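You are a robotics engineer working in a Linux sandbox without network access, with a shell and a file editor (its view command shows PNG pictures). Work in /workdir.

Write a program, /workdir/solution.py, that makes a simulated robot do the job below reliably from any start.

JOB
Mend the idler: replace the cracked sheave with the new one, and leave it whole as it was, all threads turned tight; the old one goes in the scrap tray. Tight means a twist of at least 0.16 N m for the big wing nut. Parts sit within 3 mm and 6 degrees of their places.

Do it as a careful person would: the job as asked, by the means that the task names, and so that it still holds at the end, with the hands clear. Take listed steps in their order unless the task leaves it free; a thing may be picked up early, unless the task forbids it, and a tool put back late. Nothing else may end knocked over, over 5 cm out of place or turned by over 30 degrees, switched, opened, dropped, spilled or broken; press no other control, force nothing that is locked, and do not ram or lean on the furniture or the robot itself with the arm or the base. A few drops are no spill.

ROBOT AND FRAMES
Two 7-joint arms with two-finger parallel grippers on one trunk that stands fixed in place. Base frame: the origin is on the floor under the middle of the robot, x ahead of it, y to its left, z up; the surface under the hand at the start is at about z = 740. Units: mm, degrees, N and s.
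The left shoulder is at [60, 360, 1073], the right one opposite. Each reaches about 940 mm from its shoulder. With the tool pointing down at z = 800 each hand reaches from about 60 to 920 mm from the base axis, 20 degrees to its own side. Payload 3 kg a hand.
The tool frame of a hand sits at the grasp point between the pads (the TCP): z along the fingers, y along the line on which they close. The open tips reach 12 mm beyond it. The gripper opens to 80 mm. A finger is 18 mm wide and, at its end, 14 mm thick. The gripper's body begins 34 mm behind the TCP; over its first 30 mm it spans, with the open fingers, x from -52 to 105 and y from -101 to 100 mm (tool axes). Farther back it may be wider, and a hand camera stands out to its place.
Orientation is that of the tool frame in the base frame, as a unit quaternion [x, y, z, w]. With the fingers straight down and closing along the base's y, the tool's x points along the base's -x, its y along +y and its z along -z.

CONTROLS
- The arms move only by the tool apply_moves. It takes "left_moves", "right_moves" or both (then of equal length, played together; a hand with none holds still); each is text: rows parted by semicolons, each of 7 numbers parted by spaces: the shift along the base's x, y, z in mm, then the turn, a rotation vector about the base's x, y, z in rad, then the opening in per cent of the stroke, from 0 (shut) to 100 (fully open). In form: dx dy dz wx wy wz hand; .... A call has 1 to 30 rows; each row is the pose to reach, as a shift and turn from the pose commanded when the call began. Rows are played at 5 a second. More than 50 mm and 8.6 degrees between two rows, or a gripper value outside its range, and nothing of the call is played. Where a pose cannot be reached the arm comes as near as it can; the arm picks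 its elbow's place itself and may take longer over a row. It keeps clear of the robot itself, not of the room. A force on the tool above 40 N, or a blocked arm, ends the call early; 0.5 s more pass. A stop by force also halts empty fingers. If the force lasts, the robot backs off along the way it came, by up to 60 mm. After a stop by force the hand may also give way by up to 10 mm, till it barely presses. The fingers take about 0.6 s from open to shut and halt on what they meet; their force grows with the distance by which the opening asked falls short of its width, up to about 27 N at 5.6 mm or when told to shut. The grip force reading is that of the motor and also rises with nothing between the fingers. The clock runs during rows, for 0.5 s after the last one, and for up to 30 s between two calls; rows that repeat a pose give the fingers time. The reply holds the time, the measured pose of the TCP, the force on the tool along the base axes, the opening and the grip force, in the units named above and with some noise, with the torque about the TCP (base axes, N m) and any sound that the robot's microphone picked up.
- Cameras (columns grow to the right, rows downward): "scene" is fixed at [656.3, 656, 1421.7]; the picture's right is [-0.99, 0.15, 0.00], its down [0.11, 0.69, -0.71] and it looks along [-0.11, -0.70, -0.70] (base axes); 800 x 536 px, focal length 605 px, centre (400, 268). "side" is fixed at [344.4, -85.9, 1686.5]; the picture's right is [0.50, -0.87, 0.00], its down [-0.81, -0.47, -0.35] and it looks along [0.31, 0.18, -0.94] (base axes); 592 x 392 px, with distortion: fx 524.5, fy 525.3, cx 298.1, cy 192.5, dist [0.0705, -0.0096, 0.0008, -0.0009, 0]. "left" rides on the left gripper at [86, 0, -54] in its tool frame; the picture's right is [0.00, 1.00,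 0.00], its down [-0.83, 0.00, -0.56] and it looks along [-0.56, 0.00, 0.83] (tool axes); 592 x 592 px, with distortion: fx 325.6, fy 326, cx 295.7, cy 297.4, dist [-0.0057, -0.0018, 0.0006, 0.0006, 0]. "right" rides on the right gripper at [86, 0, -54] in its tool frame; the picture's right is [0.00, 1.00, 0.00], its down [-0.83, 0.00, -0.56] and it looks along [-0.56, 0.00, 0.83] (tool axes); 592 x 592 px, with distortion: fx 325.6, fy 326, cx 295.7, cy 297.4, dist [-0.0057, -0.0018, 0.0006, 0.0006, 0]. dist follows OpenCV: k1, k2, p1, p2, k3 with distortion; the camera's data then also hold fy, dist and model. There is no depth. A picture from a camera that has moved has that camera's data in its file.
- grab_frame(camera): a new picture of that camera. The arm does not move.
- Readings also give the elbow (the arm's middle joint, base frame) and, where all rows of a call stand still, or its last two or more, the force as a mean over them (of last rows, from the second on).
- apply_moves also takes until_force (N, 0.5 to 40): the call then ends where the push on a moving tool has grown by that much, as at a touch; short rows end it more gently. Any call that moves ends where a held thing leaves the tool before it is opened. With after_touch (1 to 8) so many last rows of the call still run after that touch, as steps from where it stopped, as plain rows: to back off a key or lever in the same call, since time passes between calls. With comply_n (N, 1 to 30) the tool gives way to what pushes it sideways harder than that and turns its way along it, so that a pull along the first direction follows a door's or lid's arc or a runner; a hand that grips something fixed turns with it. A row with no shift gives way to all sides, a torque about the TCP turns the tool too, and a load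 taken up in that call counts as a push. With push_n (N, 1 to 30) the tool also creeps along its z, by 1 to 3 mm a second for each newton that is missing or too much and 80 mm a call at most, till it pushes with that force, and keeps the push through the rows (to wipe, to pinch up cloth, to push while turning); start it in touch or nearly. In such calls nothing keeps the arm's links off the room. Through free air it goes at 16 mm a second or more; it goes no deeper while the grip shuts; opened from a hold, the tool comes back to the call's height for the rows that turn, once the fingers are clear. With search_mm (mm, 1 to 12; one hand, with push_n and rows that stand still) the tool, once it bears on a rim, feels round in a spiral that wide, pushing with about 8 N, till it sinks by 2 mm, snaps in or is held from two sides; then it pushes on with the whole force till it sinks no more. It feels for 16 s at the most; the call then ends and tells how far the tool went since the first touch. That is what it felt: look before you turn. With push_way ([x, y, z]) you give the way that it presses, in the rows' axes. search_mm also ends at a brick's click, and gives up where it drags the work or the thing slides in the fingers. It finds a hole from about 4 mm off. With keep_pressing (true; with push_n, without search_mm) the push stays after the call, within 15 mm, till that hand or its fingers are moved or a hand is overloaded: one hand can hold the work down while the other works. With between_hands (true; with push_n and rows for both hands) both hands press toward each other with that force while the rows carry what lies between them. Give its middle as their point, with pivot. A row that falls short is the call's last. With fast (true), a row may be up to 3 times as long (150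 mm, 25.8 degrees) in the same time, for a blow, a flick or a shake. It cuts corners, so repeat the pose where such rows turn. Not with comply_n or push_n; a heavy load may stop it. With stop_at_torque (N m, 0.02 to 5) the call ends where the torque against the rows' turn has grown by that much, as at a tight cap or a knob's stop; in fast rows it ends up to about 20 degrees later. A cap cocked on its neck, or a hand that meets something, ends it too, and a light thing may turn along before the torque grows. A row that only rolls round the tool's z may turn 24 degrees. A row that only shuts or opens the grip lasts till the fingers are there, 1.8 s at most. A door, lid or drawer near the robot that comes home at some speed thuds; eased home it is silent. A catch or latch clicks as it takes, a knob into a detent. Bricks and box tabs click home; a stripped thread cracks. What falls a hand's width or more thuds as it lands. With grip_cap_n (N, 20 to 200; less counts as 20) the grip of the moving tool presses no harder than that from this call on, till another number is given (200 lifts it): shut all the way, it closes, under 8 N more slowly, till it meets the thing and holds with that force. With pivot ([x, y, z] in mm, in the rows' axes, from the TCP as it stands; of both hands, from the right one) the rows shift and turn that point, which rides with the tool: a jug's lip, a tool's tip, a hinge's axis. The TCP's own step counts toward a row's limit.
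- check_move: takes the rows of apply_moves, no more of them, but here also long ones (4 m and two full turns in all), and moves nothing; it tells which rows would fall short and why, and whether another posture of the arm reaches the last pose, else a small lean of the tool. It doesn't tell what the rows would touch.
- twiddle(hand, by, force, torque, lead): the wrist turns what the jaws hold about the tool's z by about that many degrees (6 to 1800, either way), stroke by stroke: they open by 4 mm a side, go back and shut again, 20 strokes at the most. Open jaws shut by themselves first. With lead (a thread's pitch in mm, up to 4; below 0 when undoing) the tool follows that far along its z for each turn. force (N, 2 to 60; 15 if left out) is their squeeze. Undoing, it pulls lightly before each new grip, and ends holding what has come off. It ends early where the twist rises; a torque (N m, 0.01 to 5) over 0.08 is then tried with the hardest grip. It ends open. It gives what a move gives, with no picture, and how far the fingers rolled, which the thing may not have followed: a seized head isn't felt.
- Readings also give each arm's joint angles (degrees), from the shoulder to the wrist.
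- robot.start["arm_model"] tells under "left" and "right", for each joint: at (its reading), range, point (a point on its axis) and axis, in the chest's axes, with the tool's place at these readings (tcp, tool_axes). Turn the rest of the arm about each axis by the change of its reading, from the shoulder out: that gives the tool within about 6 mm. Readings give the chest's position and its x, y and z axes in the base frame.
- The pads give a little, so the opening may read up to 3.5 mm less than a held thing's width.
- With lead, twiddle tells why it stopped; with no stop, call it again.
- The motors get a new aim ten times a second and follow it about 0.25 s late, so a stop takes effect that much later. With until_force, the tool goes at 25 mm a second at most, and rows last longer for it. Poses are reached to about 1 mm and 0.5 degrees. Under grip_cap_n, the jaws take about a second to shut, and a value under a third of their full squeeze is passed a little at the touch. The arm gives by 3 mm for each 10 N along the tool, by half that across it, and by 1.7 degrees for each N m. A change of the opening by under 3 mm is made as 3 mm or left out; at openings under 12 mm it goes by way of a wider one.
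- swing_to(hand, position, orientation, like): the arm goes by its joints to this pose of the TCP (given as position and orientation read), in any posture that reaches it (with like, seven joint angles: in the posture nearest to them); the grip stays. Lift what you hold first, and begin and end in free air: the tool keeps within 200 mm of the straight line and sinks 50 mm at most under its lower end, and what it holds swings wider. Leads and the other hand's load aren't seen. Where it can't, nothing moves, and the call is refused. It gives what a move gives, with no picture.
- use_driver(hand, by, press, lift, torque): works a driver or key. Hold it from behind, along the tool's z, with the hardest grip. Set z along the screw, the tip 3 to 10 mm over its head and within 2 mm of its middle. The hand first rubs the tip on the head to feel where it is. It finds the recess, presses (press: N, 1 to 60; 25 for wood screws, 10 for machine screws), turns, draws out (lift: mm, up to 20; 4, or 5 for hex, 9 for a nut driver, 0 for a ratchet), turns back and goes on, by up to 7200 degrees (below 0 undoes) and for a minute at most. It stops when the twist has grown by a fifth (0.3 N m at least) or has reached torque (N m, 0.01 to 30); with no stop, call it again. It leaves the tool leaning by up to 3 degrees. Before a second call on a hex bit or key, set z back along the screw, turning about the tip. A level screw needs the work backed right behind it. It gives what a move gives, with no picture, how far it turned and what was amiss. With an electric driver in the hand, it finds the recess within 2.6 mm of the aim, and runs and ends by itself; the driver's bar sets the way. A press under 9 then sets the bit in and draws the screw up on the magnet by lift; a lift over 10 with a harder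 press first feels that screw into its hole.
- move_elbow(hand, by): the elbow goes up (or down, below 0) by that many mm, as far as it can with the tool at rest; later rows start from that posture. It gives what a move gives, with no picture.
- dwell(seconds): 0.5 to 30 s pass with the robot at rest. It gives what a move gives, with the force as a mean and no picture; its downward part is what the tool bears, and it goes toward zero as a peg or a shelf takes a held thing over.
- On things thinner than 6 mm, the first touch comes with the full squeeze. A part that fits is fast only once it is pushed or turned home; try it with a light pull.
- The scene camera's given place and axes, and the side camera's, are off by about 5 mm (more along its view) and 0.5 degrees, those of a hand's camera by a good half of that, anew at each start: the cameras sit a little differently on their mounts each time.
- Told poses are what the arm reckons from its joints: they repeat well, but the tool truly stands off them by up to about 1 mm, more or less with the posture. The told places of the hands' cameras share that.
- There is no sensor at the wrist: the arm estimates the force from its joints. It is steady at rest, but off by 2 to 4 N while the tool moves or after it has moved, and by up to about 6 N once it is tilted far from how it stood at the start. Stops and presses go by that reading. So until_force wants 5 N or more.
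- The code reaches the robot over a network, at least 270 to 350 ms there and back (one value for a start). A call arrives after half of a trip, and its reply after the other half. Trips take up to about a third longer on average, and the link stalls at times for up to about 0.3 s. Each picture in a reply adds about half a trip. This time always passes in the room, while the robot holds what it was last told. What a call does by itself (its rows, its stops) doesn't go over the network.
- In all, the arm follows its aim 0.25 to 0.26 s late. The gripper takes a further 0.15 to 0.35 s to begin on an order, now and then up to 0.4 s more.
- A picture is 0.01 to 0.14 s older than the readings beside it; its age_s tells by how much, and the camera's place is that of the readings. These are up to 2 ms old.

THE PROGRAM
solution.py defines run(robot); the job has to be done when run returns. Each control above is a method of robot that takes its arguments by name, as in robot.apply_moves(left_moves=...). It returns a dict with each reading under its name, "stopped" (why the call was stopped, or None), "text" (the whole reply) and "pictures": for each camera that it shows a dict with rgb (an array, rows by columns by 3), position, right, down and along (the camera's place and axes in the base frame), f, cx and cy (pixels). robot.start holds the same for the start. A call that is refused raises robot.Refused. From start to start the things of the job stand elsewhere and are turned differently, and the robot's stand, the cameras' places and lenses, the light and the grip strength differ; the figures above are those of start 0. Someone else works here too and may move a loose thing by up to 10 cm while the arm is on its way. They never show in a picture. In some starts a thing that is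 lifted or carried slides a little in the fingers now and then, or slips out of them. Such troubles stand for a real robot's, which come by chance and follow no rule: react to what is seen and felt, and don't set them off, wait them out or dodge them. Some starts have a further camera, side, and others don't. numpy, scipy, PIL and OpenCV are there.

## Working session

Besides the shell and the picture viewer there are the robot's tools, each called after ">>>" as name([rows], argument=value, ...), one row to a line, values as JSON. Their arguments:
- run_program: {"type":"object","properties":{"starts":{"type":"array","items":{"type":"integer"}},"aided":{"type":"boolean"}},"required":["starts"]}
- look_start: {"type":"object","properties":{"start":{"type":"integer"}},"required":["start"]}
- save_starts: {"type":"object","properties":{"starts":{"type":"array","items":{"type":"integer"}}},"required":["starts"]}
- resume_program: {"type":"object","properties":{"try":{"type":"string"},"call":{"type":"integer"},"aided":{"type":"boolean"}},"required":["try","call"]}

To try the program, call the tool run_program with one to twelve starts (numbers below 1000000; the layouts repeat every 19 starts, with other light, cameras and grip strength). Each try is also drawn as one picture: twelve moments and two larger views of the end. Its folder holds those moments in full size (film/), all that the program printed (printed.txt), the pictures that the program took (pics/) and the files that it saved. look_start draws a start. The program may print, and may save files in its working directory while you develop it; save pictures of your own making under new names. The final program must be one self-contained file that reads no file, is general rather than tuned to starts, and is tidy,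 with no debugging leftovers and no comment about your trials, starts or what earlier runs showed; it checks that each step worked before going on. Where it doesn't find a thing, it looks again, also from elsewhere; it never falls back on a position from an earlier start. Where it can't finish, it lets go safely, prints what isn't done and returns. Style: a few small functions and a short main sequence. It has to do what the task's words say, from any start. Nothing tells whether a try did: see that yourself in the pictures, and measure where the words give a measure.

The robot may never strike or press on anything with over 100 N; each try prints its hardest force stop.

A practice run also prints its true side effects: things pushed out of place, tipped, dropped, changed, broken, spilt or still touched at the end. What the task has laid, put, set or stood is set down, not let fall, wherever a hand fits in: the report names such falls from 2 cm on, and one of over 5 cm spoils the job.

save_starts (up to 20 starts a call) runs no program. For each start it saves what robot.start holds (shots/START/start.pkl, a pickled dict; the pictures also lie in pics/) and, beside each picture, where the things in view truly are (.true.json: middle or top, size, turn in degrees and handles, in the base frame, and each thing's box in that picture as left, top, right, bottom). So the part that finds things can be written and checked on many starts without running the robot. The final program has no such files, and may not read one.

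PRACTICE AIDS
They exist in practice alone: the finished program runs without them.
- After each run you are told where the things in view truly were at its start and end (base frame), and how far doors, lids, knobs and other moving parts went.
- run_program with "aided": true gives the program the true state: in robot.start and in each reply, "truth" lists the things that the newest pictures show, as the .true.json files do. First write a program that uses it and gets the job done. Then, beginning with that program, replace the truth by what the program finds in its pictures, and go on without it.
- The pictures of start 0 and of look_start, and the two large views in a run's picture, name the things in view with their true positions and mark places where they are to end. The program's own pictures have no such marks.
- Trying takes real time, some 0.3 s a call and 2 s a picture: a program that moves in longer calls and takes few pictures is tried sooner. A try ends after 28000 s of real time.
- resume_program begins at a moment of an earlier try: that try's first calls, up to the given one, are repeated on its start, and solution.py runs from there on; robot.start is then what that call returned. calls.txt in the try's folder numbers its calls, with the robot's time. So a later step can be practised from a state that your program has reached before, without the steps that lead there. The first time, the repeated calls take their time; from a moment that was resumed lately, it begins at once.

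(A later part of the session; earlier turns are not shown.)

```bash
cd /workdir && ls && ls dev && cat dev/build.py && cat dev/p1_vision.py
```

```text
base.py
dev
pics
runs
sheet.py
shots
solution.py
start0
v
F0.npy
build.py
col.py
dbg.py
draw.py
fix0.npy
load.py
p1_vision.py
p2_motion.py
p3_bench.py
p4_task.py
t1.py
t2.py
t3.py
t4.py
t5.py
t6.py
vis.py
import sys
final='final' in sys.argv
src=[open(f'/workdir/dev/{n}.py').read() for n in ('p1_vision','p2_motion','p3_bench','p4_task')]
if final: text=''.join(l for l in ''.join(src).splitlines(True) if '#DBG' not in l)
else: text=src[0]+open('/workdir/dev/dbg.py').read()+''.join(src[1:])
extra=[a for a in sys.argv[1:] if a.endswith('.py')]
for e in extra: text+=open(e).read()
open('/workdir/solution.py','w').write(text); compile(text,'solution.py','exec'); print(len(text.splitlines()),'lines')
"""Mend the idler: strip the stud, scrap the cracked sheave, rebuild it with the new one.

Lengths are in mm and angles in degrees. A pose is a 4 x 4 matrix. A hand's pose has its origin at
the TCP, z up the fingers, y along their closing line and x away from the camera.
"""
from dataclasses import dataclass

import cv2
import numpy as np
from numpy.linalg import inv, norm
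from scipy.spatial.transform import Rotation

TABLE = 740.0
CELL = 2.0
GRID = np.stack(np.meshgrid(np.arange(360, 1060, CELL), np.arange(-600, 640, CELL), indexing='ij'), -1)


class Setback(Exception):
    """A step went wrong in a way that another attempt can mend."""


class Stuck(Exception):
    """The job cannot go on."""


# ---------------------------------------------------------------- geometry

def frame(place=(0, 0, 0), yaw=0.0, pitch=0.0, roll=0.0):
    pose = np.eye(4)
    pose[:3, :3] = Rotation.from_euler('ZYX', [yaw, pitch, roll], degrees=True).as_matrix()
    pose[:3, 3] = place
    return pose


def nudge(change):
    """The pose of a shift followed by a rotation vector."""
    pose = frame(change[:3])
    pose[:3, :3] = Rotation.from_rotvec(change[3:], degrees=True).as_matrix()
    return pose


def up(height):
    return frame((0, 0, height))


def apply(pose, points):
    return np.asarray(points) @ pose[:3, :3].T + pose[:3, 3]


def yaw_of(pose):
    return np.degrees(np.arctan2(-pose[0, 1], pose[1, 1]))


def tilt_of(pose):
    return np.degrees(np.arccos(np.clip(pose[2, 2], -1, 1)))


def wrap(angle, period=360):
    return (angle + period / 2) % period - period / 2


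# ---------------------------------------------------------------- the parts and their edges

def circle(radius, x=0.0):
    angle = np.linspace(0, 2 * np.pi, int(16 + 3 * radius), endpoint=False)
    return np.c_[x + radius * np.cos(angle), radius * np.sin(angle)]


def polygon(corners, step):
    corners = np.array(corners, float)
    return np.vstack([np.linspace(a, b, int(norm(b - a) / step) + 1, endpoint=False)
                      for a, b in zip(corners, np.roll(corners, -1, 0))])


def oblong(back, front, half, step):
    return polygon([(back, -half), (front, -half), (front, half), (back, half)], step)


def rim(outline, height, sense=1, wall=True):
    """Edge elements round a level face: each a point, its tangent and its two faces' normals."""
    after = np.roll(outline, -1, 0)
    along = (after - outline) / norm(after - outline, axis=1)[:, None]
    zero = np.zeros(len(outline))
    face = np.c_[zero, zero, zero + sense]
    side = np.c_[along[:, 1], -along[:, 0], zero] if wall else face
    return np.stack([np.c_[(outline + after) / 2, zero + height], np.c_[along, zero], face, side], 1)


def prism(outline, height, bevel=0.0, holes=(), sunk=0.0):
    rims = [rim(outline, height - bevel), rim(outline, bevel, -1)]
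    for hole in holes:
        rims += [rim(hole, height - sunk, 1, False), rim(hole, sunk, -1, False)]
    return np.vstack(rims)


def moved(edges, pose):
    result = edges @ pose[:3, :3].T
    result[:, 0] += pose[:3, 3]
    return result


def facing(edges):
    """Which edges have a face turned to the origin."""
    return (edges[:, 2:] * edges[:, :1]).sum(2).min(1) < 0


@dataclass(eq=False)
class Part:
    """A part's own frame stands on its underside, with z along the bore that takes the stud."""
    name: str
    edges: np.ndarray
    middle: tuple        # the middle of its body
    size: float          # about how wide it looks
    colour: tuple        # log red and log blue against the table's green, and the spread of each
    period: int          # the turn after which it looks the same; 0 if it is round
    rests: tuple = (0,)  # the rolls at which it can lie on a level top
    seat: float = 0.0    # the height of its underside above the table when it is fitted
    grip: float = 0.0    # the TCP's height above its underside when it is held
    width: float = 0.0   # across the jaws

    def lying(self, place, yaw, roll):
        """Its pose at rest with its middle over a place on a level top."""
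        turned = frame(yaw=yaw, roll=roll) @ frame(np.negative(self.middle))
        lowest = min(apply(turned, self.edges[:, 0])[:, 2].min(), turned[2, 3])
        return frame(place) @ up(-lowest) @ turned

    def yaws(self, roll):
        """Enough turns to try when looking for it."""
        period = self.period if roll == 0 else 360 if self.period else 180
        return np.arange(0, period or 1, 5 if self.size > 30 else 12)


GREY = (0.12, 0.15, 0.06, 0.07)
WING = moved(prism(polygon([(9, 4), (16, 6), (22.3, 15.3), (19, 22), (11.3, 20), (7.5, 11)], 2), 4),
             frame((0, 2, 0), roll=90))
WHEEL = prism(circle(27), 18, 1.0, [circle(6.2)], 0.2)

FOOT = Part('idler', np.vstack([rim(oblong(-52.6, 96.5, 39.7, 3), 17.6), rim(circle(3.1), 76.2, 1, False),
                                rim(circle(2.6, 50), 66.2, 1, False)]), (22, 0, 18), 100, GREY, 360)
TRAY = Part('scrap tray', rim(oblong(-65, 65, 55, 4), 30), (0, 0, 20), 110, (0.72, 0.05, 0.2, 0.1), 180)
OLD = Part('cracked sheave', WHEEL, (0, 0, 9), 54, (0.31, -0.31, 0.08, 0.07), 0, (0, 90), 24, 21, 53)
NEW = Part('new sheave', WHEEL, (0, 0, 9), 54, GREY, 0, (0, 90), 24, 21, 53)
SPACER = Part('spacer', prism(circle(11), 10, 0.3, [circle(6.3)], 0.2), (0, 0, 5), 22, GREY, 0, (0, 90), 42, 14, 21.5)
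GUARD = Part('cable guard', prism(oblong(-16, 66, 15, 2), 8, 0.35, [circle(6.5), circle(4.6, 50)]),
             (25, 0, 4), 40, (0.28, -0.8, 0.13, 0.2), 360, (0, 90), 52, 13, 29.5)
NUT = Part('wing nut', np.vstack([prism(circle(9), 11, 0.2, [circle(4.1)], 0.2), WING, moved(WING, frame(yaw=180))]),
           (0, 0, 11), 24, GREY, 180, (0, 122, 90), 60, 14.5, 17.5)


def assembly(parts):
    """The edges of the foot with these parts fitted."""
    return np.vstack([FOOT.edges] + [moved(part.edges, up(part.seat)) for part in parts])


# ---------------------------------------------------------------- pictures

def sample(image, uv):
    return cv2.remap(image, uv.astype(np.float32), None, cv2.INTER_CUBIC, borderMode=cv2.BORDER_REPLICATE)


def blur(image, sigma):
    return cv2.GaussianBlur(image.astype(np.float32), (0, 0), sigma)


class View:
    """A hand camera's picture, with the camera's corrected pose."""

    def __init__(self, picture, correction, opening):
        self.told = np.eye(4)
        self.told[:3] = np.array([picture[key] for key in ('right', 'down', 'along', 'position')]).T
        self.pose = self.told @ correction
        self.opening = opening
        self.focal, self.centre = np.array([[picture['f'], picture['fy']], [picture['cx'], picture['cy']]])
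        self.distortion = picture['dist'][:4]
        self.rgb = picture['rgb']  #DBG
        smooth = blur(picture['rgb'], 0.7) + 6
        self.light = np.log(smooth[..., 1])
        tint = blur(np.log(smooth[..., ::2]) - self.light[..., None], 1.0)
        table = (tint.sum(2) < -0.17) & (tint[..., 0] < 0.05) & (tint[..., 1] > -0.4)
        self.tint = tint - np.median(tint[table] if table.any() else tint.reshape(-1, 2), axis=0)
        root = np.sqrt(smooth)
        self.tone = root / 2 - 0.3 * root.mean(2, keepdims=True)
        down, right = np.gradient(self.tone, axis=(0, 1))
        grain = ((right + 1j * down) ** 2).sum(2)
        grain /= abs(grain) + 0.08 ** 2
        self.grain, self.coarse = (blur(grain.real, sigma) + 1j * blur(grain.imag, sigma) for sigma in (0.6, 1.5))

    def pixels(self, points):
        """Where points in the camera's frame lie in the picture."""
        xy = points[..., :2] / np.maximum(points[..., 2:], 1)
        r2 = np.minimum((xy ** 2).sum(-1, keepdims=True), 4)
        k1, k2, p1, p2 = self.distortion
        bent = xy * (1 + k1 * r2 + k2 * r2 ** 2 + 2 * (xy @ [[p2], [p1]])) + r2 * np.array([p2, p1])
        return bent * self.focal + self.centre

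    def unhidden(self, uv):
        """Which pixels lie in the picture and clear of the hand's own fingers."""
        u, v = uv[..., 0], uv[..., 1]
        between = abs(u - self.centre[0]) < 1.6 * self.opening + 14
        return (abs(uv - self.centre).max(-1) < 290) & ((v < 385) | between & (v < 545))

    def plan(self, image, height):
        """An image laid out on GRID at a height above the table, and which cells the picture shows."""
        uv = self.pixels(apply(inv(self.pose), np.dstack([GRID, np.full(GRID.shape[:2], TABLE + height)])))
        return sample(image.astype(np.float32), uv), self.unhidden(uv) & (uv[..., 1] < 385)

    def outline(self, edges):
        """Of edges in the camera's frame: which are seen, their pixels and their normals there."""
        uv = self.pixels(edges[:, 0])
        along = self.pixels(edges[:, 0] + 0.1 * edges[:, 1]) - uv
        normal = along[:, ::-1] * [1, -1] / (norm(along, axis=1)[:, None] + 1e-9)
        seen = facing(edges) & self.unhidden(uv)
        return seen, uv[seen], normal[seen]

    def score(self, edges, pose):
        """How much of a model's outline the picture bears out, from 0 to 1."""
        local = moved(edges, inv(self.pose) @ pose)
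        _, uv, normal = self.outline(local)
        u, v = np.rint(uv).astype(int).T
        return ((normal @ [1, -1j]) ** 2 @ self.grain[v, u]).real / max(len(uv), 0.8 * facing(local).sum(), 1)

    def slide(self, edges, pose, reach):
        """Slide a model up to `reach` mm in its level: its best rough score, and its pose there."""
        local = moved(edges[::1 + len(edges) // 220], inv(self.pose) @ pose)
        seen, uv, normal = self.outline(local)
        if seen.sum() < 10:
            return 0.0, pose
        middle = local[seen, 0].mean(0)
        per_mm = self.pixels(middle + inv(self.pose)[:3, :2].T) - self.pixels(middle)
        steps = np.linspace(-reach, reach, 2 * int(reach * norm(per_mm[0]) / 2.5 + 1) + 1)
        shifts = np.stack(np.meshgrid(steps, steps), -1).reshape(-1, 2)
        at = np.clip(np.rint(uv[:, None] + shifts @ per_mm).astype(int), 0, len(self.grain) - 1)
        scores = ((normal @ [1, -1j]) ** 2 @ self.coarse[at[..., 1], at[..., 0]]).real
        return scores.max() / max(len(uv), 0.8 * facing(local).sum()), frame((*shifts[scores.argmax()], 0)) @ pose

    def trace(self, edges, reach):
        """The picture's edges within `reach` pixels of a model's: which are seen, pixels, normals, weights."""
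        seen, uv, normal = self.outline(edges)
        if not seen.any():
            return seen, uv, normal, np.zeros(0)
        steps = np.arange(-reach - 1, reach + 1.01, 0.5)
        ahead, behind = (sample(self.tone, uv[:, None] + (steps + side)[:, None] * normal[:, None])
                         for side in (0.75, -0.75))
        contrast = cv2.blur(norm(ahead - behind, axis=2), (1, 3))
        left, mid, right = contrast[:, :-2], contrast[:, 1:-1], contrast[:, 2:]
        peaks = np.where((mid >= left) & (mid > right), mid, 0)
        best = np.arange(len(uv)), np.argmax(np.sqrt(peaks) * np.exp(-0.5 * (steps[1:-1] / reach) ** 2), 1)
        fine = (right - left)[best] / np.maximum((2 * mid - left - right)[best], 1e-6) / 4
        offset = steps[1:-1][best[1]] + np.clip(fine, -0.25, 0.25)
        return seen, uv + offset[:, None] * normal, normal, peaks[best] ** 2 / (peaks[best] ** 2 + 0.15 ** 2)

    def sightings(self, part, area):
        """Middles of the patches in an area of GRID that have a part's colour and size, the clearest first."""
        colours = [thing.colour for thing in ((FOOT, OLD, GUARD) if part is FOOT else (part,))]
        like = sum(np.exp(-0.5 * (((self.tint - colour[:2]) / colour[2:]) ** 2).sum(2)) for colour in colours)
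        if part is NEW:
            like *= np.clip((self.light - blur(self.light, 30)) / 0.4, 0, 1)
        if part in (NUT, SPACER):
            like = (0.3 + like) * abs(self.grain)
        height = part.middle[2]
        like, shown = self.plan(like, height)
        like, scale = like * (shown & area), part.size / CELL / 3
        response = blur(like, scale) - blur(like, 2.5 * scale)
        peaks = (response == cv2.dilate(response, np.ones((9, 9)))) & (response > 0.03)
        return [np.r_[place, TABLE + height] for place in GRID[peaks][np.argsort(-response[peaks])]]

    def level_with(self, point, z):
        """The point at height z that lies on the same line of sight."""
        eye = self.pose[:3, 3]
        return eye + (point - eye) * (z - eye[2]) / (point[2] - eye[2])


def fit(views, edges, pose, play, camera_play=(0,) * 6, reaches=(6, 4, 2.5, 1.5, 1.5)):
    """Fit a model to the views' edges, given how far its pose and the camera's may be off in each freedom.

    Returns how well it matches in the poorest view and the pose; the views take the camera's correction.
    """
    play = np.r_[play, camera_play]
    free, x = np.flatnonzero(play), np.zeros(12)

    def placed(x):
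        return [moved(edges, inv(view.pose @ nudge(x[6:])) @ pose @ nudge(x[:6])) for view in views]

    def misfit(x):
        return np.concatenate([((view.pixels(local[seen, 0]) - uv) * normal).sum(1)
                               for view, local, (seen, uv, normal, _) in zip(views, placed(x), traces)])

    for reach in reaches:
        traces = [view.trace(local, reach) for view, local in zip(views, placed(x))]
        strength, error = np.concatenate([trace[3] for trace in traces]), misfit(x)
        slope = np.array([misfit(x + 0.01 * np.eye(12)[k]) - error for k in free]).T / 0.01
        step, prior = np.zeros(len(free)), play[free] ** -2.0
        for _ in range(6):
            weighted = slope.T * strength / (reach ** 2 + 9 * (error + slope @ step) ** 2)
            step = -np.linalg.solve(weighted @ slope + np.diag(prior), weighted @ error + prior * x[free])
        x[free] += step
    fit.last = dict(placed=list(zip(views, placed(x))), found=traces)  #DBG
    for view in views:
        view.pose = view.pose @ nudge(x[6:])
    pose = pose @ nudge(x[:6])
    return min(view.score(edges, pose) for view in views), pose


def ranked(results):
    return sorted(results, key=lambda result: -result[0]) or [(0.0, None)]


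def guesses(view, part, edges, point, levels):
    """The ways a part may lie where a patch of its colour was seen, the likeliest first."""
    places = [(*view.level_with(point, point[2] + level)[:2], TABLE + level) for level in levels]
    return ranked(view.slide(edges, part.lying(place, yaw, roll), 8 + part.size / 7)
                  for place in places for roll in part.rests for yaw in part.yaws(roll))


def recognise(views, part, edges, points, levels):
    """The score and the pose of a part that two views show near one of the points."""
    first, second = views
    lean = 0 if part in (FOOT, TRAY) else 6
    play = (5, 5, 5, lean, lean, 8 if part.period else 0)
    results = []
    for _, pose in ranked(guess for point in points for guess in guesses(first, part, edges, point, levels)[:4])[:8]:
        if pose is not None:
            _, pose = fit([first], edges, pose, play, reaches=(10, 6, 4, 2))
            middle = apply(pose, part.middle)
            shifts = [first.level_with(middle, middle[2] + rise) - middle for rise in range(-12, 13, 2)]
            _, pose = ranked(second.slide(edges, frame(shift) @ pose, 1) for shift in shifts)[0]
            results.append(fit(views, edges, pose, play))
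    return ranked(results)[0]
```

```bash
cd /workdir && cat dev/p2_motion.py dev/p3_bench.py
```

```text
# ---------------------------------------------------------------- the arms

CLEAR = 862.0  # TCP height at which a carried part passes over everything
REACH = 775.0  # from the shoulder, level
HAND_TO_TOOL = frame(pitch=180)
CAMERA_IN_HAND = frame((-86, 0, 54), pitch=180 - 34.2) @ frame(yaw=90)


def turn_between(start, end):
    """The rotation vector from one hand pose to another that keeps within the wrist's range."""
    turn = Rotation.from_matrix(end[:3, :3] @ start[:3, :3].T).as_rotvec(degrees=True)
    swing = yaw_of(end) - yaw_of(start)
    return turn * (1 - 360 / norm(turn)) if abs(swing) > 90 and turn[2] * swing < 0 else turn


def path(start, end, pace, twist):
    """Poses from start to end, at most `pace` mm and `twist` degrees apart."""
    shift, turn = (end - start)[:3, 3], turn_between(start, end)
    count = int(max(norm(shift) / pace, norm(turn) / twist) + 0.999) or 1
    parts = np.arange(1, count + 1) / count
    return [frame(start[:3, 3] + part * shift) @ nudge(np.r_[0, 0, 0, part * turn]) @ frame(-start[:3, 3]) @ start
            for part in parts]


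def at_height(pose, z):
    return up(z - pose[2, 3]) @ pose


class Arm:
    def __init__(self, robot, side):
        self.robot, self.side = robot, side
        self.sign = 1 if side == 'left' else -1
        self.shoulder = np.array([60, 360 * self.sign])
        self.sweep = np.array([-90, 90]) - 20 * self.sign  # yaws for work on the stud
        self.yaws = np.array([-115, 115]) - 35 * self.sign  # yaws the wrist can take
        self.correction = np.eye(4)
        self.read(robot.start)
        self.pose, self.opening = self.measured, 80

    def read(self, reply):
        self.measured = frame(reply[self.side + '_position'])
        self.measured[:3, :3] = Rotation.from_quat(reply[self.side + '_orientation']).as_matrix()
        self.measured = self.measured @ HAND_TO_TOOL
        self.width = reply[self.side + '_gripper_width']
        self.torque = reply[self.side + '_moment'][2]
        self.force = reply[self.side + '_contact_force']  #DBG

    def go(self, *stops, pace=40, twist=8, **limits):
        """Pass through hand poses and jaw openings. Returns False if one of the limits ended the move."""
        rows, pose = [], self.pose
        for stop in stops:
            if np.isscalar(stop):
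                self.opening, stop = stop, pose
            rows += [(step, self.opening) for step in path(pose, stop, pace, twist)]
            pose = stop
        for first in range(0, len(rows), 30):
            batch = rows[first:first + 30]
            text = ';'.join(' '.join('%.5f' % value for value in (
                *(step - self.pose)[:3, 3], *np.radians(turn_between(self.pose, step)), opening / 0.8))
                for step, opening in batch)
            reply = self.robot.apply_moves(**{self.side + '_moves': text}, **limits)
            self.read(reply)
            self.pose = batch[-1][0]
            log('  go', self.side[0], 't%.0f' % reply['time_s'], show(self.pose), '->', show(self.measured), 'w', self.width, 'F', self.force, 'Mz', self.torque, limits or '', reply['stopped'] or '', *extras(reply))  #DBG
            if reply['stopped'] or 'push_n' in limits:
                self.pose = self.measured
            if reply['stopped']:
                if 'left the tool' in reply['stopped'] or not limits:
                    raise Setback(reply['stopped'])
                return False
        return True

    def travel(self, goal, *then, height=CLEAR):
        """Rise clear of things, cross to above the goal, and come down to it."""
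        start, cruise = self.pose, max(height, min(self.pose[2, 3], goal[2, 3]))
        rise = [at_height(start, cruise)] if start[2, 3] < cruise - 3 else []
        cross = [at_height(goal, cruise)] if goal[2, 3] < cruise - 3 else []
        self.go(*rise, *cross, goal, *then)
        if norm((self.measured - self.pose)[:3, 3]) > 6:
            self.pose = self.measured
            raise Setback('the %s hand fell short' % self.side)

    def lower(self, goal, force=6):
        """Feel the way to a pose; returns how far above it the hand stopped."""
        self.go(goal, pace=4, until_force=force)
        return self.pose[2, 3] - goal[2, 3]

    def look(self):
        reply = self.robot.grab_frame(camera=self.side)
        view = View(reply['pictures'][self.side], self.correction, self.width)
        self.pose = view.told @ inv(CAMERA_IN_HAND)
        note_picture(self, reply, view)  #DBG
        return view

    def distance(self, points):
        return norm(np.asarray(points)[..., :2] - self.shoulder, axis=-1)

    def within_reach(self, pose):
        offset = pose[:2, 3] - self.shoulder
        return frame((*(offset * min(REACH / norm(offset) - 1, 0)), 0)) @ pose

    def swept(self, yaw):
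        """Of a yaw and its opposite, the one that lies in the sweep."""
        return self.sweep.mean() + wrap(yaw - self.sweep.mean(), 180)

    def withdraw(self):
        self.travel(frame((480, 430 * self.sign, 1040)), 80)


def intrusion(hand, opening, points):
    """How deep the worst of the points lies in the hand and its camera; below zero, the gap to them."""
    local = apply(inv(hand), points)
    local[:, 1] = abs(local[:, 1])
    half = opening / 2
    boxes = np.array([[(-9, half, -12), (9, half + 15, 99)], [(-11, half, 8), (11, half + 26, 99)],
                      [(-26, -1e3, 34), (26, 101, 200)], [(-105, -1e3, 37), (52, 30, 200)]])
    return np.minimum(local - boxes[:, :1], boxes[:, 1:] - local).min(2).max()


# ---------------------------------------------------------------- the bench

class Bench:
    """What is known of the table: where it is bare, where the leaflet stands and where the parts are."""

    def __init__(self, robot):
        self.arms = Arm(robot, 'left'), Arm(robot, 'right')
        self.busy = None
        self.bare = np.zeros(GRID.shape[:2], bool)
        self.area = self.leaflet = None
        self.poses = {}
        self.stack = [OLD, SPACER, GUARD, NUT]

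    @property
    def stud(self):
        return self.poses[FOOT][:3, 3]

    def middle(self, part):
        return apply(self.poses[part], part.middle)

    def edges(self, part):
        return assembly([p for p in self.stack if p not in (SPACER, NUT)]) if part is FOOT else part.edges

    def take(self, arm):
        """Make this the working arm, with the other one out of its way."""
        if self.busy not in (None, arm):
            self.busy.withdraw()
        self.busy = arm
        return arm

    def arm_for(self, *points):
        """The arm that reaches all the points best, or else the one nearest to the first."""
        arm = min(self.arms, key=lambda arm: arm.distance(points).max())
        if arm.distance(points).max() > REACH:
            arm = min(self.arms, key=lambda arm: arm.distance(points[0]))
        return self.take(arm)

    def look(self, arm):
        view = arm.look()
        tint, shown = view.plan(view.tint, 0)
        self.bare[shown] = (norm(tint, axis=2) < 0.11)[shown]
        return view

    def look_at(self, arm, point, yaw=0, aside=0, height=CLEAR):
        """A picture of a point from nearly straight above."""
        pose = arm.within_reach(frame((*point[:2], height), yaw) @ frame((25, aside, 0)))
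        while intrusion(pose, 80, self.leaflet) > -12:
            pose = frame((-5, 0, 0)) @ pose
        arm.travel(pose)
        return self.look(arm)

    def survey(self, x=560, y=230):
        """Pictures of the whole table; the first ones also map it."""
        views, bare = [], np.zeros_like(self.bare)
        for arm in sorted(self.arms, key=lambda arm: arm is not self.busy):
            self.take(arm).travel(frame((x, y * arm.sign, 1040)), 80)
            views.append(self.look(arm))
            bare |= self.bare & views[-1].plan(views[-1].light, 0)[1]
        self.bare |= bare
        if self.area is None:
            self.area = cv2.morphologyEx(np.uint8(~bare), cv2.MORPH_OPEN, np.ones((51, 101))) == 0
            back = np.array([GRID[column, k][-1] for k, column in enumerate(self.area.T)
                             if k % 5 == 0 and (column & bare[:, k]).any()])
            self.leaflet = np.array([(x + 0.45 * h, y, TABLE + h) for x, y in back[back[:, 0] > 750]
                                     for h in range(0, 290, 10)])
        return views

    def obstacles(self, part):
        """Points on everything that the hand has to miss when it handles a part."""
        outline = apply(self.poses[part], part.edges[:, 0])[:, :2]
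        clutter = GRID[self.area & ~self.bare][::3]
        clutter = clutter[norm(clutter[:, None] - outline[::4], axis=2).min(1) > 7]
        posts = [(x + dx, dy, z) for x, top in ((0, 76), (50, 66)) for z in range(top, 18, -6) for dx, dy in circle(5)[::4]
                 if x or part not in self.stack]
        others = [apply(pose, thing.edges[:, 0]) for thing, pose in self.poses.items() if thing is not part]
        return np.vstack([np.c_[clutter, np.full(len(clutter), TABLE + 10)], apply(self.poses[FOOT], posts),
                          self.leaflet, *others])

    def free_spot(self, arms):
        """A bare place near the idler, with room for the hand, that these arms reach."""
        bare = np.uint8(self.bare & self.area)
        for part, pose in self.poses.items():
            cells = np.int32((apply(pose, part.edges[:, 0])[:, :2] - GRID[0, 0]) / CELL)
            cv2.fillConvexPoly(bare, cv2.convexHull(cells[:, ::-1].copy()), 0)
        room = cv2.distanceTransform(cv2.medianBlur(bare, 3), cv2.DIST_L2, 5) * CELL
        away = norm(GRID - self.middle(FOOT)[:2], axis=2)
        usable = (room > 45) & (away > 150) & (GRID[..., 0] < self.leaflet[:, 0].min() - 100)
        for arm in arms:
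            usable &= arm.distance(GRID) < REACH - 10
        if not usable.any():
            raise Stuck('there is no free place on the table')
        return np.r_[GRID[usable][np.argmax((np.minimum(room, 75) - 0.15 * away)[usable])], TABLE]


# ---------------------------------------------------------------- finding things

SURE = {FOOT: 0.38, TRAY: 0.55, OLD: 0.45, NEW: 0.5, SPACER: 0.45, GUARD: 0.45, NUT: 0.3}


def hints(bench, part):
    """Places to look for a part: where it was, then what overviews from several places show."""
    if part in bench.poses:
        yield bench.middle(part)
    for x, y in ((560, 230), (640, 130), (500, 330)):
        seen = ranked(guesses(view, part, bench.edges(part), point, (0,))[0]
                      for view in bench.survey(x, y) for point in view.sightings(part, bench.area)[:6])
        tried = []
        for score, pose in seen:
            if score > 0 and len(tried) < 3 and all(norm(apply(pose, part.middle) - old) > 40 for old in tried):
                tried.append(apply(pose, part.middle))
                log('  hint', part.name, '%.2f' % score, show(pose))  #DBG
                yield tried[-1]


def find(bench, part, *goal):
    """Find a part by two close pictures, taken by the arm that suits it and its goal. Returns the pictures."""
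    for hint in hints(bench, part):
        arm = bench.arm_for(hint, *goal)
        views = [bench.look_at(arm, hint, aside=side, height=890) for side in (-40, 40)]
        near = bench.area & (norm(GRID - hint[:2], axis=2) < 130)
        points = [hint[:3]] + views[0].sightings(part, near)[:1 if part.size > 60 else 4]
        levels = (-5, 0, 5) if part is FOOT else (0,) if part is TRAY else (0, 16)
        score, pose = recognise(views, part, bench.edges(part), points, levels)
        log('find', part.name, '%.2f' % score, show(pose), truth_of(part, pose))  #DBG
        if score > SURE[part]:
            bench.poses[part] = pose
            return views
    raise Stuck('the %s cannot be found' % part.name)


def place_idler(bench, views, **camera):
    """Measure the foot, which stands flat on the table, and with it all that is fitted."""
    start = frame((*bench.stud[:2], TABLE), yaw_of(bench.poses[FOOT]))
    score, pose = fit(views, bench.edges(FOOT), start, (3, 3, 0, 0, 0, 3), **camera)
    log('idler', '%.2f' % score, show(pose), truth_of(FOOT, pose))  #DBG
    if score < 0.25:
        raise Setback('the idler is not where it was')
    for part in bench.stack:
        if part in bench.poses:
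            bench.poses[part] = pose @ inv(bench.poses[FOOT]) @ bench.poses[part]
    bench.poses[FOOT] = pose


def calibrate(bench, arm):
    """Learn how the arm's camera truly sits by viewing the idler from all round."""
    views = [bench.look_at(bench.take(arm), bench.stud, height=900)]
    near = bench.area & (norm(GRID - bench.stud[:2], axis=2) < 130)
    edges, points = bench.edges(FOOT), [bench.middle(FOOT)] + views[0].sightings(FOOT, near)[:1]
    tries = ranked(guess for point in points for guess in guesses(views[0], FOOT, edges, point, (-5, 0, 5)))[:8]
    score, pose = ranked(fit(views, edges, pose, (5, 5, 5, 0, 0, 5), reaches=(10, 6, 4, 2)) for _, pose in tries)[0]
    log('calibrate', arm.side, '%.2f' % score, show(pose))  #DBG
    if score < SURE[FOOT]:
        find(bench, FOOT)
        raise Setback('the idler is not where it was')
    bench.poses[FOOT] = pose
    for yaw in (None, 70, -50, -110):
        if yaw is not None:
            views.append(bench.look_at(arm, bench.stud, yaw * arm.sign))
        camera = (2.5, 2.5, 5, 0.2, 0.2, 0.2)
        try:
            place_idler(bench, views, camera_play=camera, reaches=(14, 9, 6, 4, 2.5, 1.5, 1.5))
        finally:
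            pass
        arm.correction = inv(views[0].told) @ views[0].pose
    log('correction', arm.side, arm.correction[:3, 3], Rotation.from_matrix(arm.correction[:3, :3]).as_rotvec(degrees=True))  #DBG
    return True


def on_stud(bench, views, part):
    """The score and the pose of a part on the stud, at whatever height."""
    poses = [bench.poses[FOOT] @ frame((0, 0, z), yaw) for z in np.arange(part.seat, 70, 2) for yaw in part.yaws(0)]
    tries = ranked((sum(view.slide(part.edges, pose, 0.5)[0] for view in views), pose) for pose in poses)[:4]
    play = (0.5, 0.5, 2, 2, 2, 5 if part.period else 0)
    return ranked(fit(views, part.edges, pose, play, reaches=(4, 2.5, 1.5)) for _, pose in tries)[0]


def locate(bench, part, *goal):
    """Find a part, on the stud or loose, and make the arm that suits it the working one."""
    if part in bench.stack or part in bench.poses and norm((bench.middle(part) - bench.stud)[:2]) < 40:
        views = find(bench, FOOT, *goal)
        place_idler(bench, views)
        score, pose = on_stud(bench, views, part)
        log('on stud', part.name, '%.2f' % score, show(inv(bench.poses[FOOT]) @ pose))  #DBG
        if score > SURE[part]:
            bench.poses[part] = pose
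            bench.stack += [] if part in bench.stack else [part]
            return
        bench.poses.setdefault(part, pose)
        bench.stack = [other for other in bench.stack if other is not part]
    find(bench, part, *goal)


def in_hand(view, arm, part, held):
    """The pose of a part in the hand, which may have slid since it was `held`."""
    spin = 3 if part.period else 0
    score, pose = fit([view], part.edges, arm.pose @ held, (1, 0.5, 0.3, 0.7, 0.7, spin))
    slid = ranked(view.slide(part.edges, arm.pose @ frame((0, 0, z), pitch=pitch) @ held, 6)
                  for z in range(-10, 5, 2) for pitch in range(-30, 31, 10))[:4]
    other = ranked(fit([view], part.edges, guess, (3, 1, 3, 4, 8, spin)) for _, guess in slid)[0]
    log('in hand', part.name, '%.2f' % score, show(inv(arm.pose) @ pose), '| free %.2f' % other[0], show(inv(arm.pose) @ other[1]), '| was', show(held), truth_of(part, pose))  #DBG
    if other[0] > score + 0.05:
        score, pose = other
    return inv(arm.pose) @ pose if score > 0.7 * SURE[part] else None
```

```bash
cd /workdir && cat dev/p4_task.py dev/dbg.py dev/load.py dev/draw.py
```

```text
# ---------------------------------------------------------------- handling

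def opening_for(part):
    return min(part.width + 18, 80)


def grip_on(bench, arm, part, pose, liked=0):
    """The hand pose for holding an upright part that best misses other things, near the yaw that is liked."""
    pose = pose if tilt_of(pose) > 6 else frame(pose[:3, 3], yaw_of(pose))
    spins = (0, 180) if part.period else np.arange(0, 360, 10) - yaw_of(pose)
    grips = [pose @ frame((part.middle[0], 0, part.grip), spin) for spin in spins]
    points = bench.obstacles(part)
    points = points[norm(points - pose[:3, 3], axis=1) < 220]

    def cost(grip):
        return max(intrusion(grip, opening_for(part), points), -4) + abs(yaw_of(grip) - liked) / 50

    grip = min((grip for grip in grips if arm.yaws[0] <= yaw_of(grip) <= arm.yaws[1]), key=cost)
    log('grip', part.name, show(grip), 'intrusion %.1f' % intrusion(grip, opening_for(part), points))  #DBG
    return grip


def close_on(arm, part, grip):
    """Come down round a part from just above it and shut the jaws."""
    arm.go(grip @ up(24))
    arm.lower(grip, 8)
    arm.go(0)
    if abs(arm.width - part.width) > 3:
        raise Setback('the jaws missed the %s' % part.name)


def pick(bench, arm, part, liked=0):
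    """Grip a located part and lift it clear. Returns its pose in the hand."""
    grip = grip_on(bench, arm, part, bench.poses[part], liked)
    arm.travel(grip @ up(45), opening_for(part))
    play = (2, 2, 0, 0, 0, 3 if part.period else 0)
    score, pose = fit([bench.look(arm)], part.edges, bench.poses[part], play)
    log('pick', part.name, '%.2f' % score, show(pose), truth_of(part, pose))  #DBG
    if score < 0.7 * SURE[part]:
        raise Setback('the %s is not where it was' % part.name)
    grip = pose @ inv(bench.poses[part]) @ grip
    bench.poses[part] = pose
    close_on(arm, part, grip)
    held = frame((-part.middle[0], 0, -part.grip))
    held = held if (inv(grip) @ pose)[0, 0] > 0 or not part.period else frame(yaw=180) @ held
    if part in bench.stack:
        arm.go(at_height(arm.pose, CLEAR), pace=12)
        bench.stack.remove(part)
    else:
        arm.go(up(20) @ arm.pose, at_height(arm.pose, CLEAR), pace=20)
    return held


def set_down(bench, arm, part, held, place, yaw):
    """Stand a held part with its middle on a place, let go and rise."""
    goal = frame(place, yaw) @ up(part.grip)
    bench.poses[part] = goal @ held
    arm.travel(up(25) @ goal)
    if abs(arm.width - part.width) > 4:
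        raise Setback('the %s slipped' % part.name)
    arm.lower(up(-3) @ goal)
    arm.go(opening_for(part), arm.pose, at_height(arm.pose, CLEAR))


def park(bench, arm, part, held, yaw=0, arms=None):
    set_down(bench, arm, part, held, bench.free_spot(arms or [arm]), yaw)


def seat_yaw(bench, arm, part, held):
    """The hand's yaw for fitting a held part."""
    if part is NUT:
        return arm.sweep[1]
    if part is GUARD:
        return wrap(yaw_of(bench.poses[FOOT]) - yaw_of(held))
    return yaw_of(grip_on(bench, arm, part, bench.poses[FOOT] @ up(part.seat)))


def insert(bench, arm, part, held):
    """Bring a held part down the stud and let go."""
    yaw = seat_yaw(bench, arm, part, held)
    if not arm.yaws[0] < yaw < arm.yaws[1]:
        return park(bench, arm, part, held, np.clip(yaw, *arm.yaws))
    bench.poses[part] = bench.poses[FOOT] @ up(part.seat)
    view = bench.look_at(arm, bench.stud, yaw)
    try:
        place_idler(bench, [view])
    except Setback:
        park(bench, arm, part, held)
        find(bench, FOOT)
        return None
    for hover in (True, False):
        slid = in_hand(view, arm, part, held)
        if slid is None or tilt_of(slid) > 12:
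            return park(bench, arm, part, held)
        held = slid
        spin = yaw_of(bench.poses[FOOT]) if part is GUARD else yaw + yaw_of(held)
        goal = frame(bench.stud, spin) @ up(68 if part is NUT else part.seat) @ inv(held)
        above = frame(bench.stud, spin) @ up(82) @ inv(held)
        if hover:
            arm.go(above)
            view = arm.look()
    arm.go(above)
    if not feel_home(arm, goal):
        arm.go(at_height(arm.pose, CLEAR), pace=12)
        return park(bench, arm, part, held)
    if part is NUT:
        start_thread(arm)
    arm.go(opening_for(part), arm.pose, at_height(arm.pose, CLEAR))
    return None


def feel_home(arm, goal):
    """Lower a part over the stud; where it catches, feel round for the way."""
    for _ in range(3):
        if arm.lower(at_height(arm.pose, goal[2, 3] - 2)) < 5:
            return True
        arm.go(*[arm.pose] * 2, push_n=8, search_mm=2.5)
    return arm.pose[2, 3] - goal[2, 3] < 3


# ---------------------------------------------------------------- the wing nut

PITCH = 1.25
NUT_OPENING = 54
TIGHT = 0.5  # N m as read, which includes the wrist's own friction


def screwed(pose, yaw):
    """The hand pose that follows the thread to another yaw."""
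    return frame(pose[:3, 3] + [0, 0, PITCH * (yaw - yaw_of(pose)) / 360], yaw)


def regrip(arm, yaw):
    """Let go of the nut, swing to a yaw and grip it again."""
    back = frame(arm.pose[:3, 3], yaw)
    arm.go(NUT_OPENING, back, back, 0, twist=22.5)
    if abs(arm.width - NUT.width) > 3:
        raise Setback('the jaws missed the wing nut')


def thread_holds(arm):
    """Try the gripped nut with a light pull."""
    start, level = arm.pose, arm.measured[2, 3]
    arm.go(up(3.5) @ start, 0, pace=2)
    rise = arm.measured[2, 3] - level
    arm.go(start)
    return rise < 1.8


def grip_nut(bench):
    """Grip the nut where it sits on the stud; returns the arm."""
    arm, pose = bench.busy, bench.poses[NUT]
    grip = frame((*bench.stud[:2], pose[2, 3] + NUT.grip), arm.swept(yaw_of(pose)))
    arm.travel(grip @ up(40), NUT_OPENING)
    place_idler(bench, [bench.look(arm)])
    close_on(arm, NUT, frame((*bench.stud[:2], grip[2, 3]), yaw_of(grip)))
    return arm


def unscrew(bench):
    locate(bench, NUT)
    if NUT not in bench.stack:
        return True
    arm = grip_nut(bench)
    top = TABLE + 68.5 + NUT.grip
    for _ in range(22):
        goal = screwed(arm.pose, arm.sweep[1])
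        arm.go(at_height(goal, min(goal[2, 3], top)), twist=22.5)
        if arm.pose[2, 3] > top - 2.2 and not thread_holds(arm):
            arm.go(at_height(arm.pose, CLEAR), pace=12)
            bench.stack.remove(NUT)
            park(bench, arm, NUT, up(-NUT.grip), 35)
            return True
        regrip(arm, arm.sweep[0])
    raise Setback('the wing nut does not come off')


def start_thread(arm):
    """Turn the nut, pressing lightly, until the thread has caught it."""
    for _ in range(4):
        arm.go(up(-0.9) @ screwed(arm.pose, arm.sweep[0]), twist=22.5)
        arm.go(up(0.9) @ arm.pose)
        if thread_holds(arm):
            return
        regrip(arm, arm.sweep[1])


def tighten(bench):
    """Run the nut down by quick strokes, then turn it slowly until the twist rises."""
    locate(bench, NUT)
    if NUT not in bench.stack:
        put_on(bench, NUT)
        return False
    arm = grip_nut(bench)
    home, end = TABLE + NUT.seat + NUT.grip, arm.sweep[0]
    while arm.pose[2, 3] > home + 1.8 and arm.go(screwed(arm.pose, end), twist=22.5, stop_at_torque=0.45):
        regrip(arm, arm.sweep[1])
    creep = 0
    while arm.pose[2, 3] > home - 2.5:
        if yaw_of(arm.pose) < end + 1:
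            regrip(arm, yaw_of(arm.pose) + 180)
        goal = screwed(arm.pose, yaw_of(arm.pose) - 1 if creep else max(yaw_of(arm.pose) - 45, end))
        limit = {} if creep else {'stop_at_torque': 0.3}
        creep = max(creep - 1, 0) if arm.go(goal, 0, 0, twist=3, **limit) else 10
        if arm.torque > TIGHT:
            arm.go(NUT_OPENING, arm.pose, at_height(arm.pose, CLEAR))
            locate(bench, NUT)
            return NUT in bench.stack and seated(bench, NUT)
    raise Setback('the wing nut does not tighten')


# ---------------------------------------------------------------- the steps

def seated(bench, part):
    pose = inv(bench.poses[FOOT]) @ bench.poses[part]
    return abs(pose[2, 3] - part.seat) < 2.5 and (part is not GUARD or abs(yaw_of(pose)) < 4)


def upright(bench, part):
    return tilt_of(bench.poses[part]) < 45


def take_off(bench, part):
    """Get a part off the idler and on to the table."""
    if part not in bench.stack and norm((bench.middle(part) - bench.middle(FOOT))[:2]) > 145:
        return True
    locate(bench, part)
    arm = bench.busy
    if not upright(bench, part):
        return right_up(bench, arm, part)
    yaw = arm.swept(yaw_of(bench.poses[FOOT])) if part is GUARD else 0
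    park(bench, arm, part, pick(bench, arm, part, yaw), yaw)
    return True


def right_up(bench, arm, part):
    raise Stuck('the %s lies on its side' % part.name)


def scrap(bench):
    """Put the cracked sheave in the tray, by way of the table if no arm reaches both."""
    find(bench, TRAY)
    tray = bench.poses[TRAY]
    locate(bench, OLD, tray[:3, 3])
    if (abs(apply(inv(tray), bench.middle(OLD))) < (45, 35, 34)).all():
        return True
    arm = bench.busy
    if not upright(bench, OLD):
        return right_up(bench, arm, OLD)
    held = pick(bench, arm, OLD)
    if arm.distance(tray[:3, 3]) > REACH + 20:
        park(bench, arm, OLD, held, arms=bench.arms)
    else:
        place = arm.within_reach(tray @ up(4))[:3, 3]
        set_down(bench, arm, OLD, held, place, wrap(yaw_of(tray) + 90, 180))
    return False


def put_on(bench, part):
    """Fit a part, by way of the table if no arm reaches both it and the stud."""
    locate(bench, part, bench.stud)
    if part in bench.stack and (part is NUT or seated(bench, part)):
        return True
    arm = bench.busy
    if not upright(bench, part):
        return right_up(bench, arm, part)
    liked = 0
    if part is GUARD:
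        liked = wrap(arm.swept(yaw_of(bench.poses[FOOT])) - yaw_of(bench.poses[FOOT]) + yaw_of(bench.poses[part]))
    held = pick(bench, arm, part, liked)
    if arm.distance(bench.stud) > REACH:
        park(bench, arm, part, held, arms=bench.arms)
    else:
        insert(bench, arm, part, held)
    return False


def get_bearings(bench):
    find(bench, FOOT)
    return True


def let_go(bench):
    """Open the working hand and lift it; whatever it still holds is first lowered on to a support."""
    arm = bench.busy
    if arm.opening == 0 and arm.width > 3 and arm.pose[2, 3] > CLEAR - 30:
        arm.travel(frame(bench.free_spot([arm]), 0) @ up(45))
        arm.lower(at_height(arm.pose, TABLE + 12))
    arm.go(min(max(arm.width + 18, arm.opening, 40), 80), arm.pose, at_height(arm.pose, max(arm.pose[2, 3], CLEAR)))


def achieve(bench, what, step, *arguments):
    """Repeat a step until it finds its goal reached."""
    for _ in range(9):
        log('==', what)  #DBG
        try:
            if step(bench, *arguments):
                return
        except Setback as setback:
            print('%s: %s; trying again' % (what, setback))
            log('SETBACK', setback)  #DBG
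            let_go(bench)
    raise Stuck('too many attempts')


def run(robot):
    bench = Bench(robot)
    steps = [('find the idler', get_bearings)]
    steps += [('set up the %s camera' % arm.side, calibrate, arm) for arm in bench.arms]
    steps += [('unscrew the wing nut', unscrew)]
    steps += [('take off the ' + part.name, take_off, part) for part in (NUT, GUARD, SPACER)]
    steps += [('scrap the cracked sheave', scrap)]
    steps += [('fit the ' + part.name, put_on, part) for part in (NEW, SPACER, GUARD, NUT)]
    steps += [('tighten the wing nut', tighten), ('check the scrap tray', scrap)]
    try:
        while steps:
            achieve(bench, *steps[0])
            steps.pop(0)
        print('The idler is mended.')
    except (Stuck, Setback, robot.Refused) as trouble:
        print('Stopped, as %s. Not done: %s.' % (trouble, ', '.join(step[0] for step in steps)))
        let_go(bench)
    bench.busy.withdraw()


import builtins, pickle, time, traceback  #DBG
np.set_printoptions(precision=2, suppress=True, linewidth=250)
_log = open('log.txt', 'w'); _truth = {}; _shots = []
def log(*a): builtins.print(*a, file=_log, flush=True)
def show(p):
    if p is None: return 'None'
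    return '[%.1f %.1f %.1f y%.1f t%.1f,%.1f]' % (*p[:3, 3], yaw_of(p), *np.degrees(np.arcsin(np.clip(p[:2, 2], -1, 1)))) + ('DOWN' if p[2, 2] < 0 else '')
def extras(reply): return [l for l in reply['text'].split('\n') if not l.startswith(('left', 'right', 'chest', 'time_s', 'stopped')) and l.strip()]
_names = {'idler': 'idler foot', 'new sheave': 'sheave', 'spacer': 'idler spacer', 'cable guard': 'yellow cable guard', 'wing nut': 'big wing nut'}
def note_picture(arm, reply, view):
    _truth.update({t['name']: t for t in reply.get('truth', []) or [] if 'centre' in t})
    _shots.append(dict(side=arm.side, told=view.told, correction=arm.correction, width=arm.width, truth=dict(_truth)))
    log('  pic', len(_shots) - 1, arm.side[0], show(arm.pose))
    pickle.dump(_shots, open('shots.pkl', 'wb'))
def truth_of(part, pose):
    t = _truth.get(_names.get(part.name, part.name))
    if t is None or pose is None: return ''
    return 'err %s tyaw %s ttilt %s' % (apply(pose, {'idler': (22, 0, 38), 'scrap tray': (0, 0, 15)}.get(part.name, part.middle)) - t['centre'], t['yaw'], t['tilt'])
import json,cv2,numpy as np,glob,pickle
def pic(path):
    d=json.load(open(path[:-4]+'.json')); d['rgb']=cv2.imread(path)[:,:,::-1].copy(); return d
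def truth(n):
    T={}
    for f in glob.glob(f'/workdir/shots/{n%19}/pics/*.true.json'):
        for t in json.load(open(f))['things']:
            if 'centre' in t: T[t['name']]=t
    return T
import cv2,numpy as np
def draw(dbg,sc=3,size=None):
    ims={}
    for (view,edges),(seen,uv,normal,w) in zip(dbg['placed'],dbg['found']):
        if id(view) not in ims: ims[id(view)]=[cv2.resize(view.rgb[:,:,::-1],None,fx=sc,fy=sc,interpolation=cv2.INTER_CUBIC),[]]
        im,allp=ims[id(view)]
        P=view.pixels(edges[seen,0]); allp.append(P)
        for p,q,k in zip(P,uv,w):
            a=tuple((((p+.5)*sc-.5)*16).astype(int)); b=tuple((((p+3*(q-p)+.5)*sc-.5)*16).astype(int))
            cv2.line(im,a,b,(255,0,255) if k>.4 else (255,255,0),1,cv2.LINE_AA,4); cv2.circle(im,a,16,(0,0,255),-1,cv2.LINE_AA,4)
    out=[]
    for im,allp in ims.values():
        P=np.vstack(allp)
        if len(P)==0: continue
        lo=np.maximum(P.min(0)-12,0)*sc; hi=(P.max(0)+12)*sc
        out.append(im[int(lo[1]):int(hi[1]),int(lo[0]):int(hi[0])])
    return out
```

```bash
cd /workdir && python3 dev/build.py
```

```text
997 lines
```

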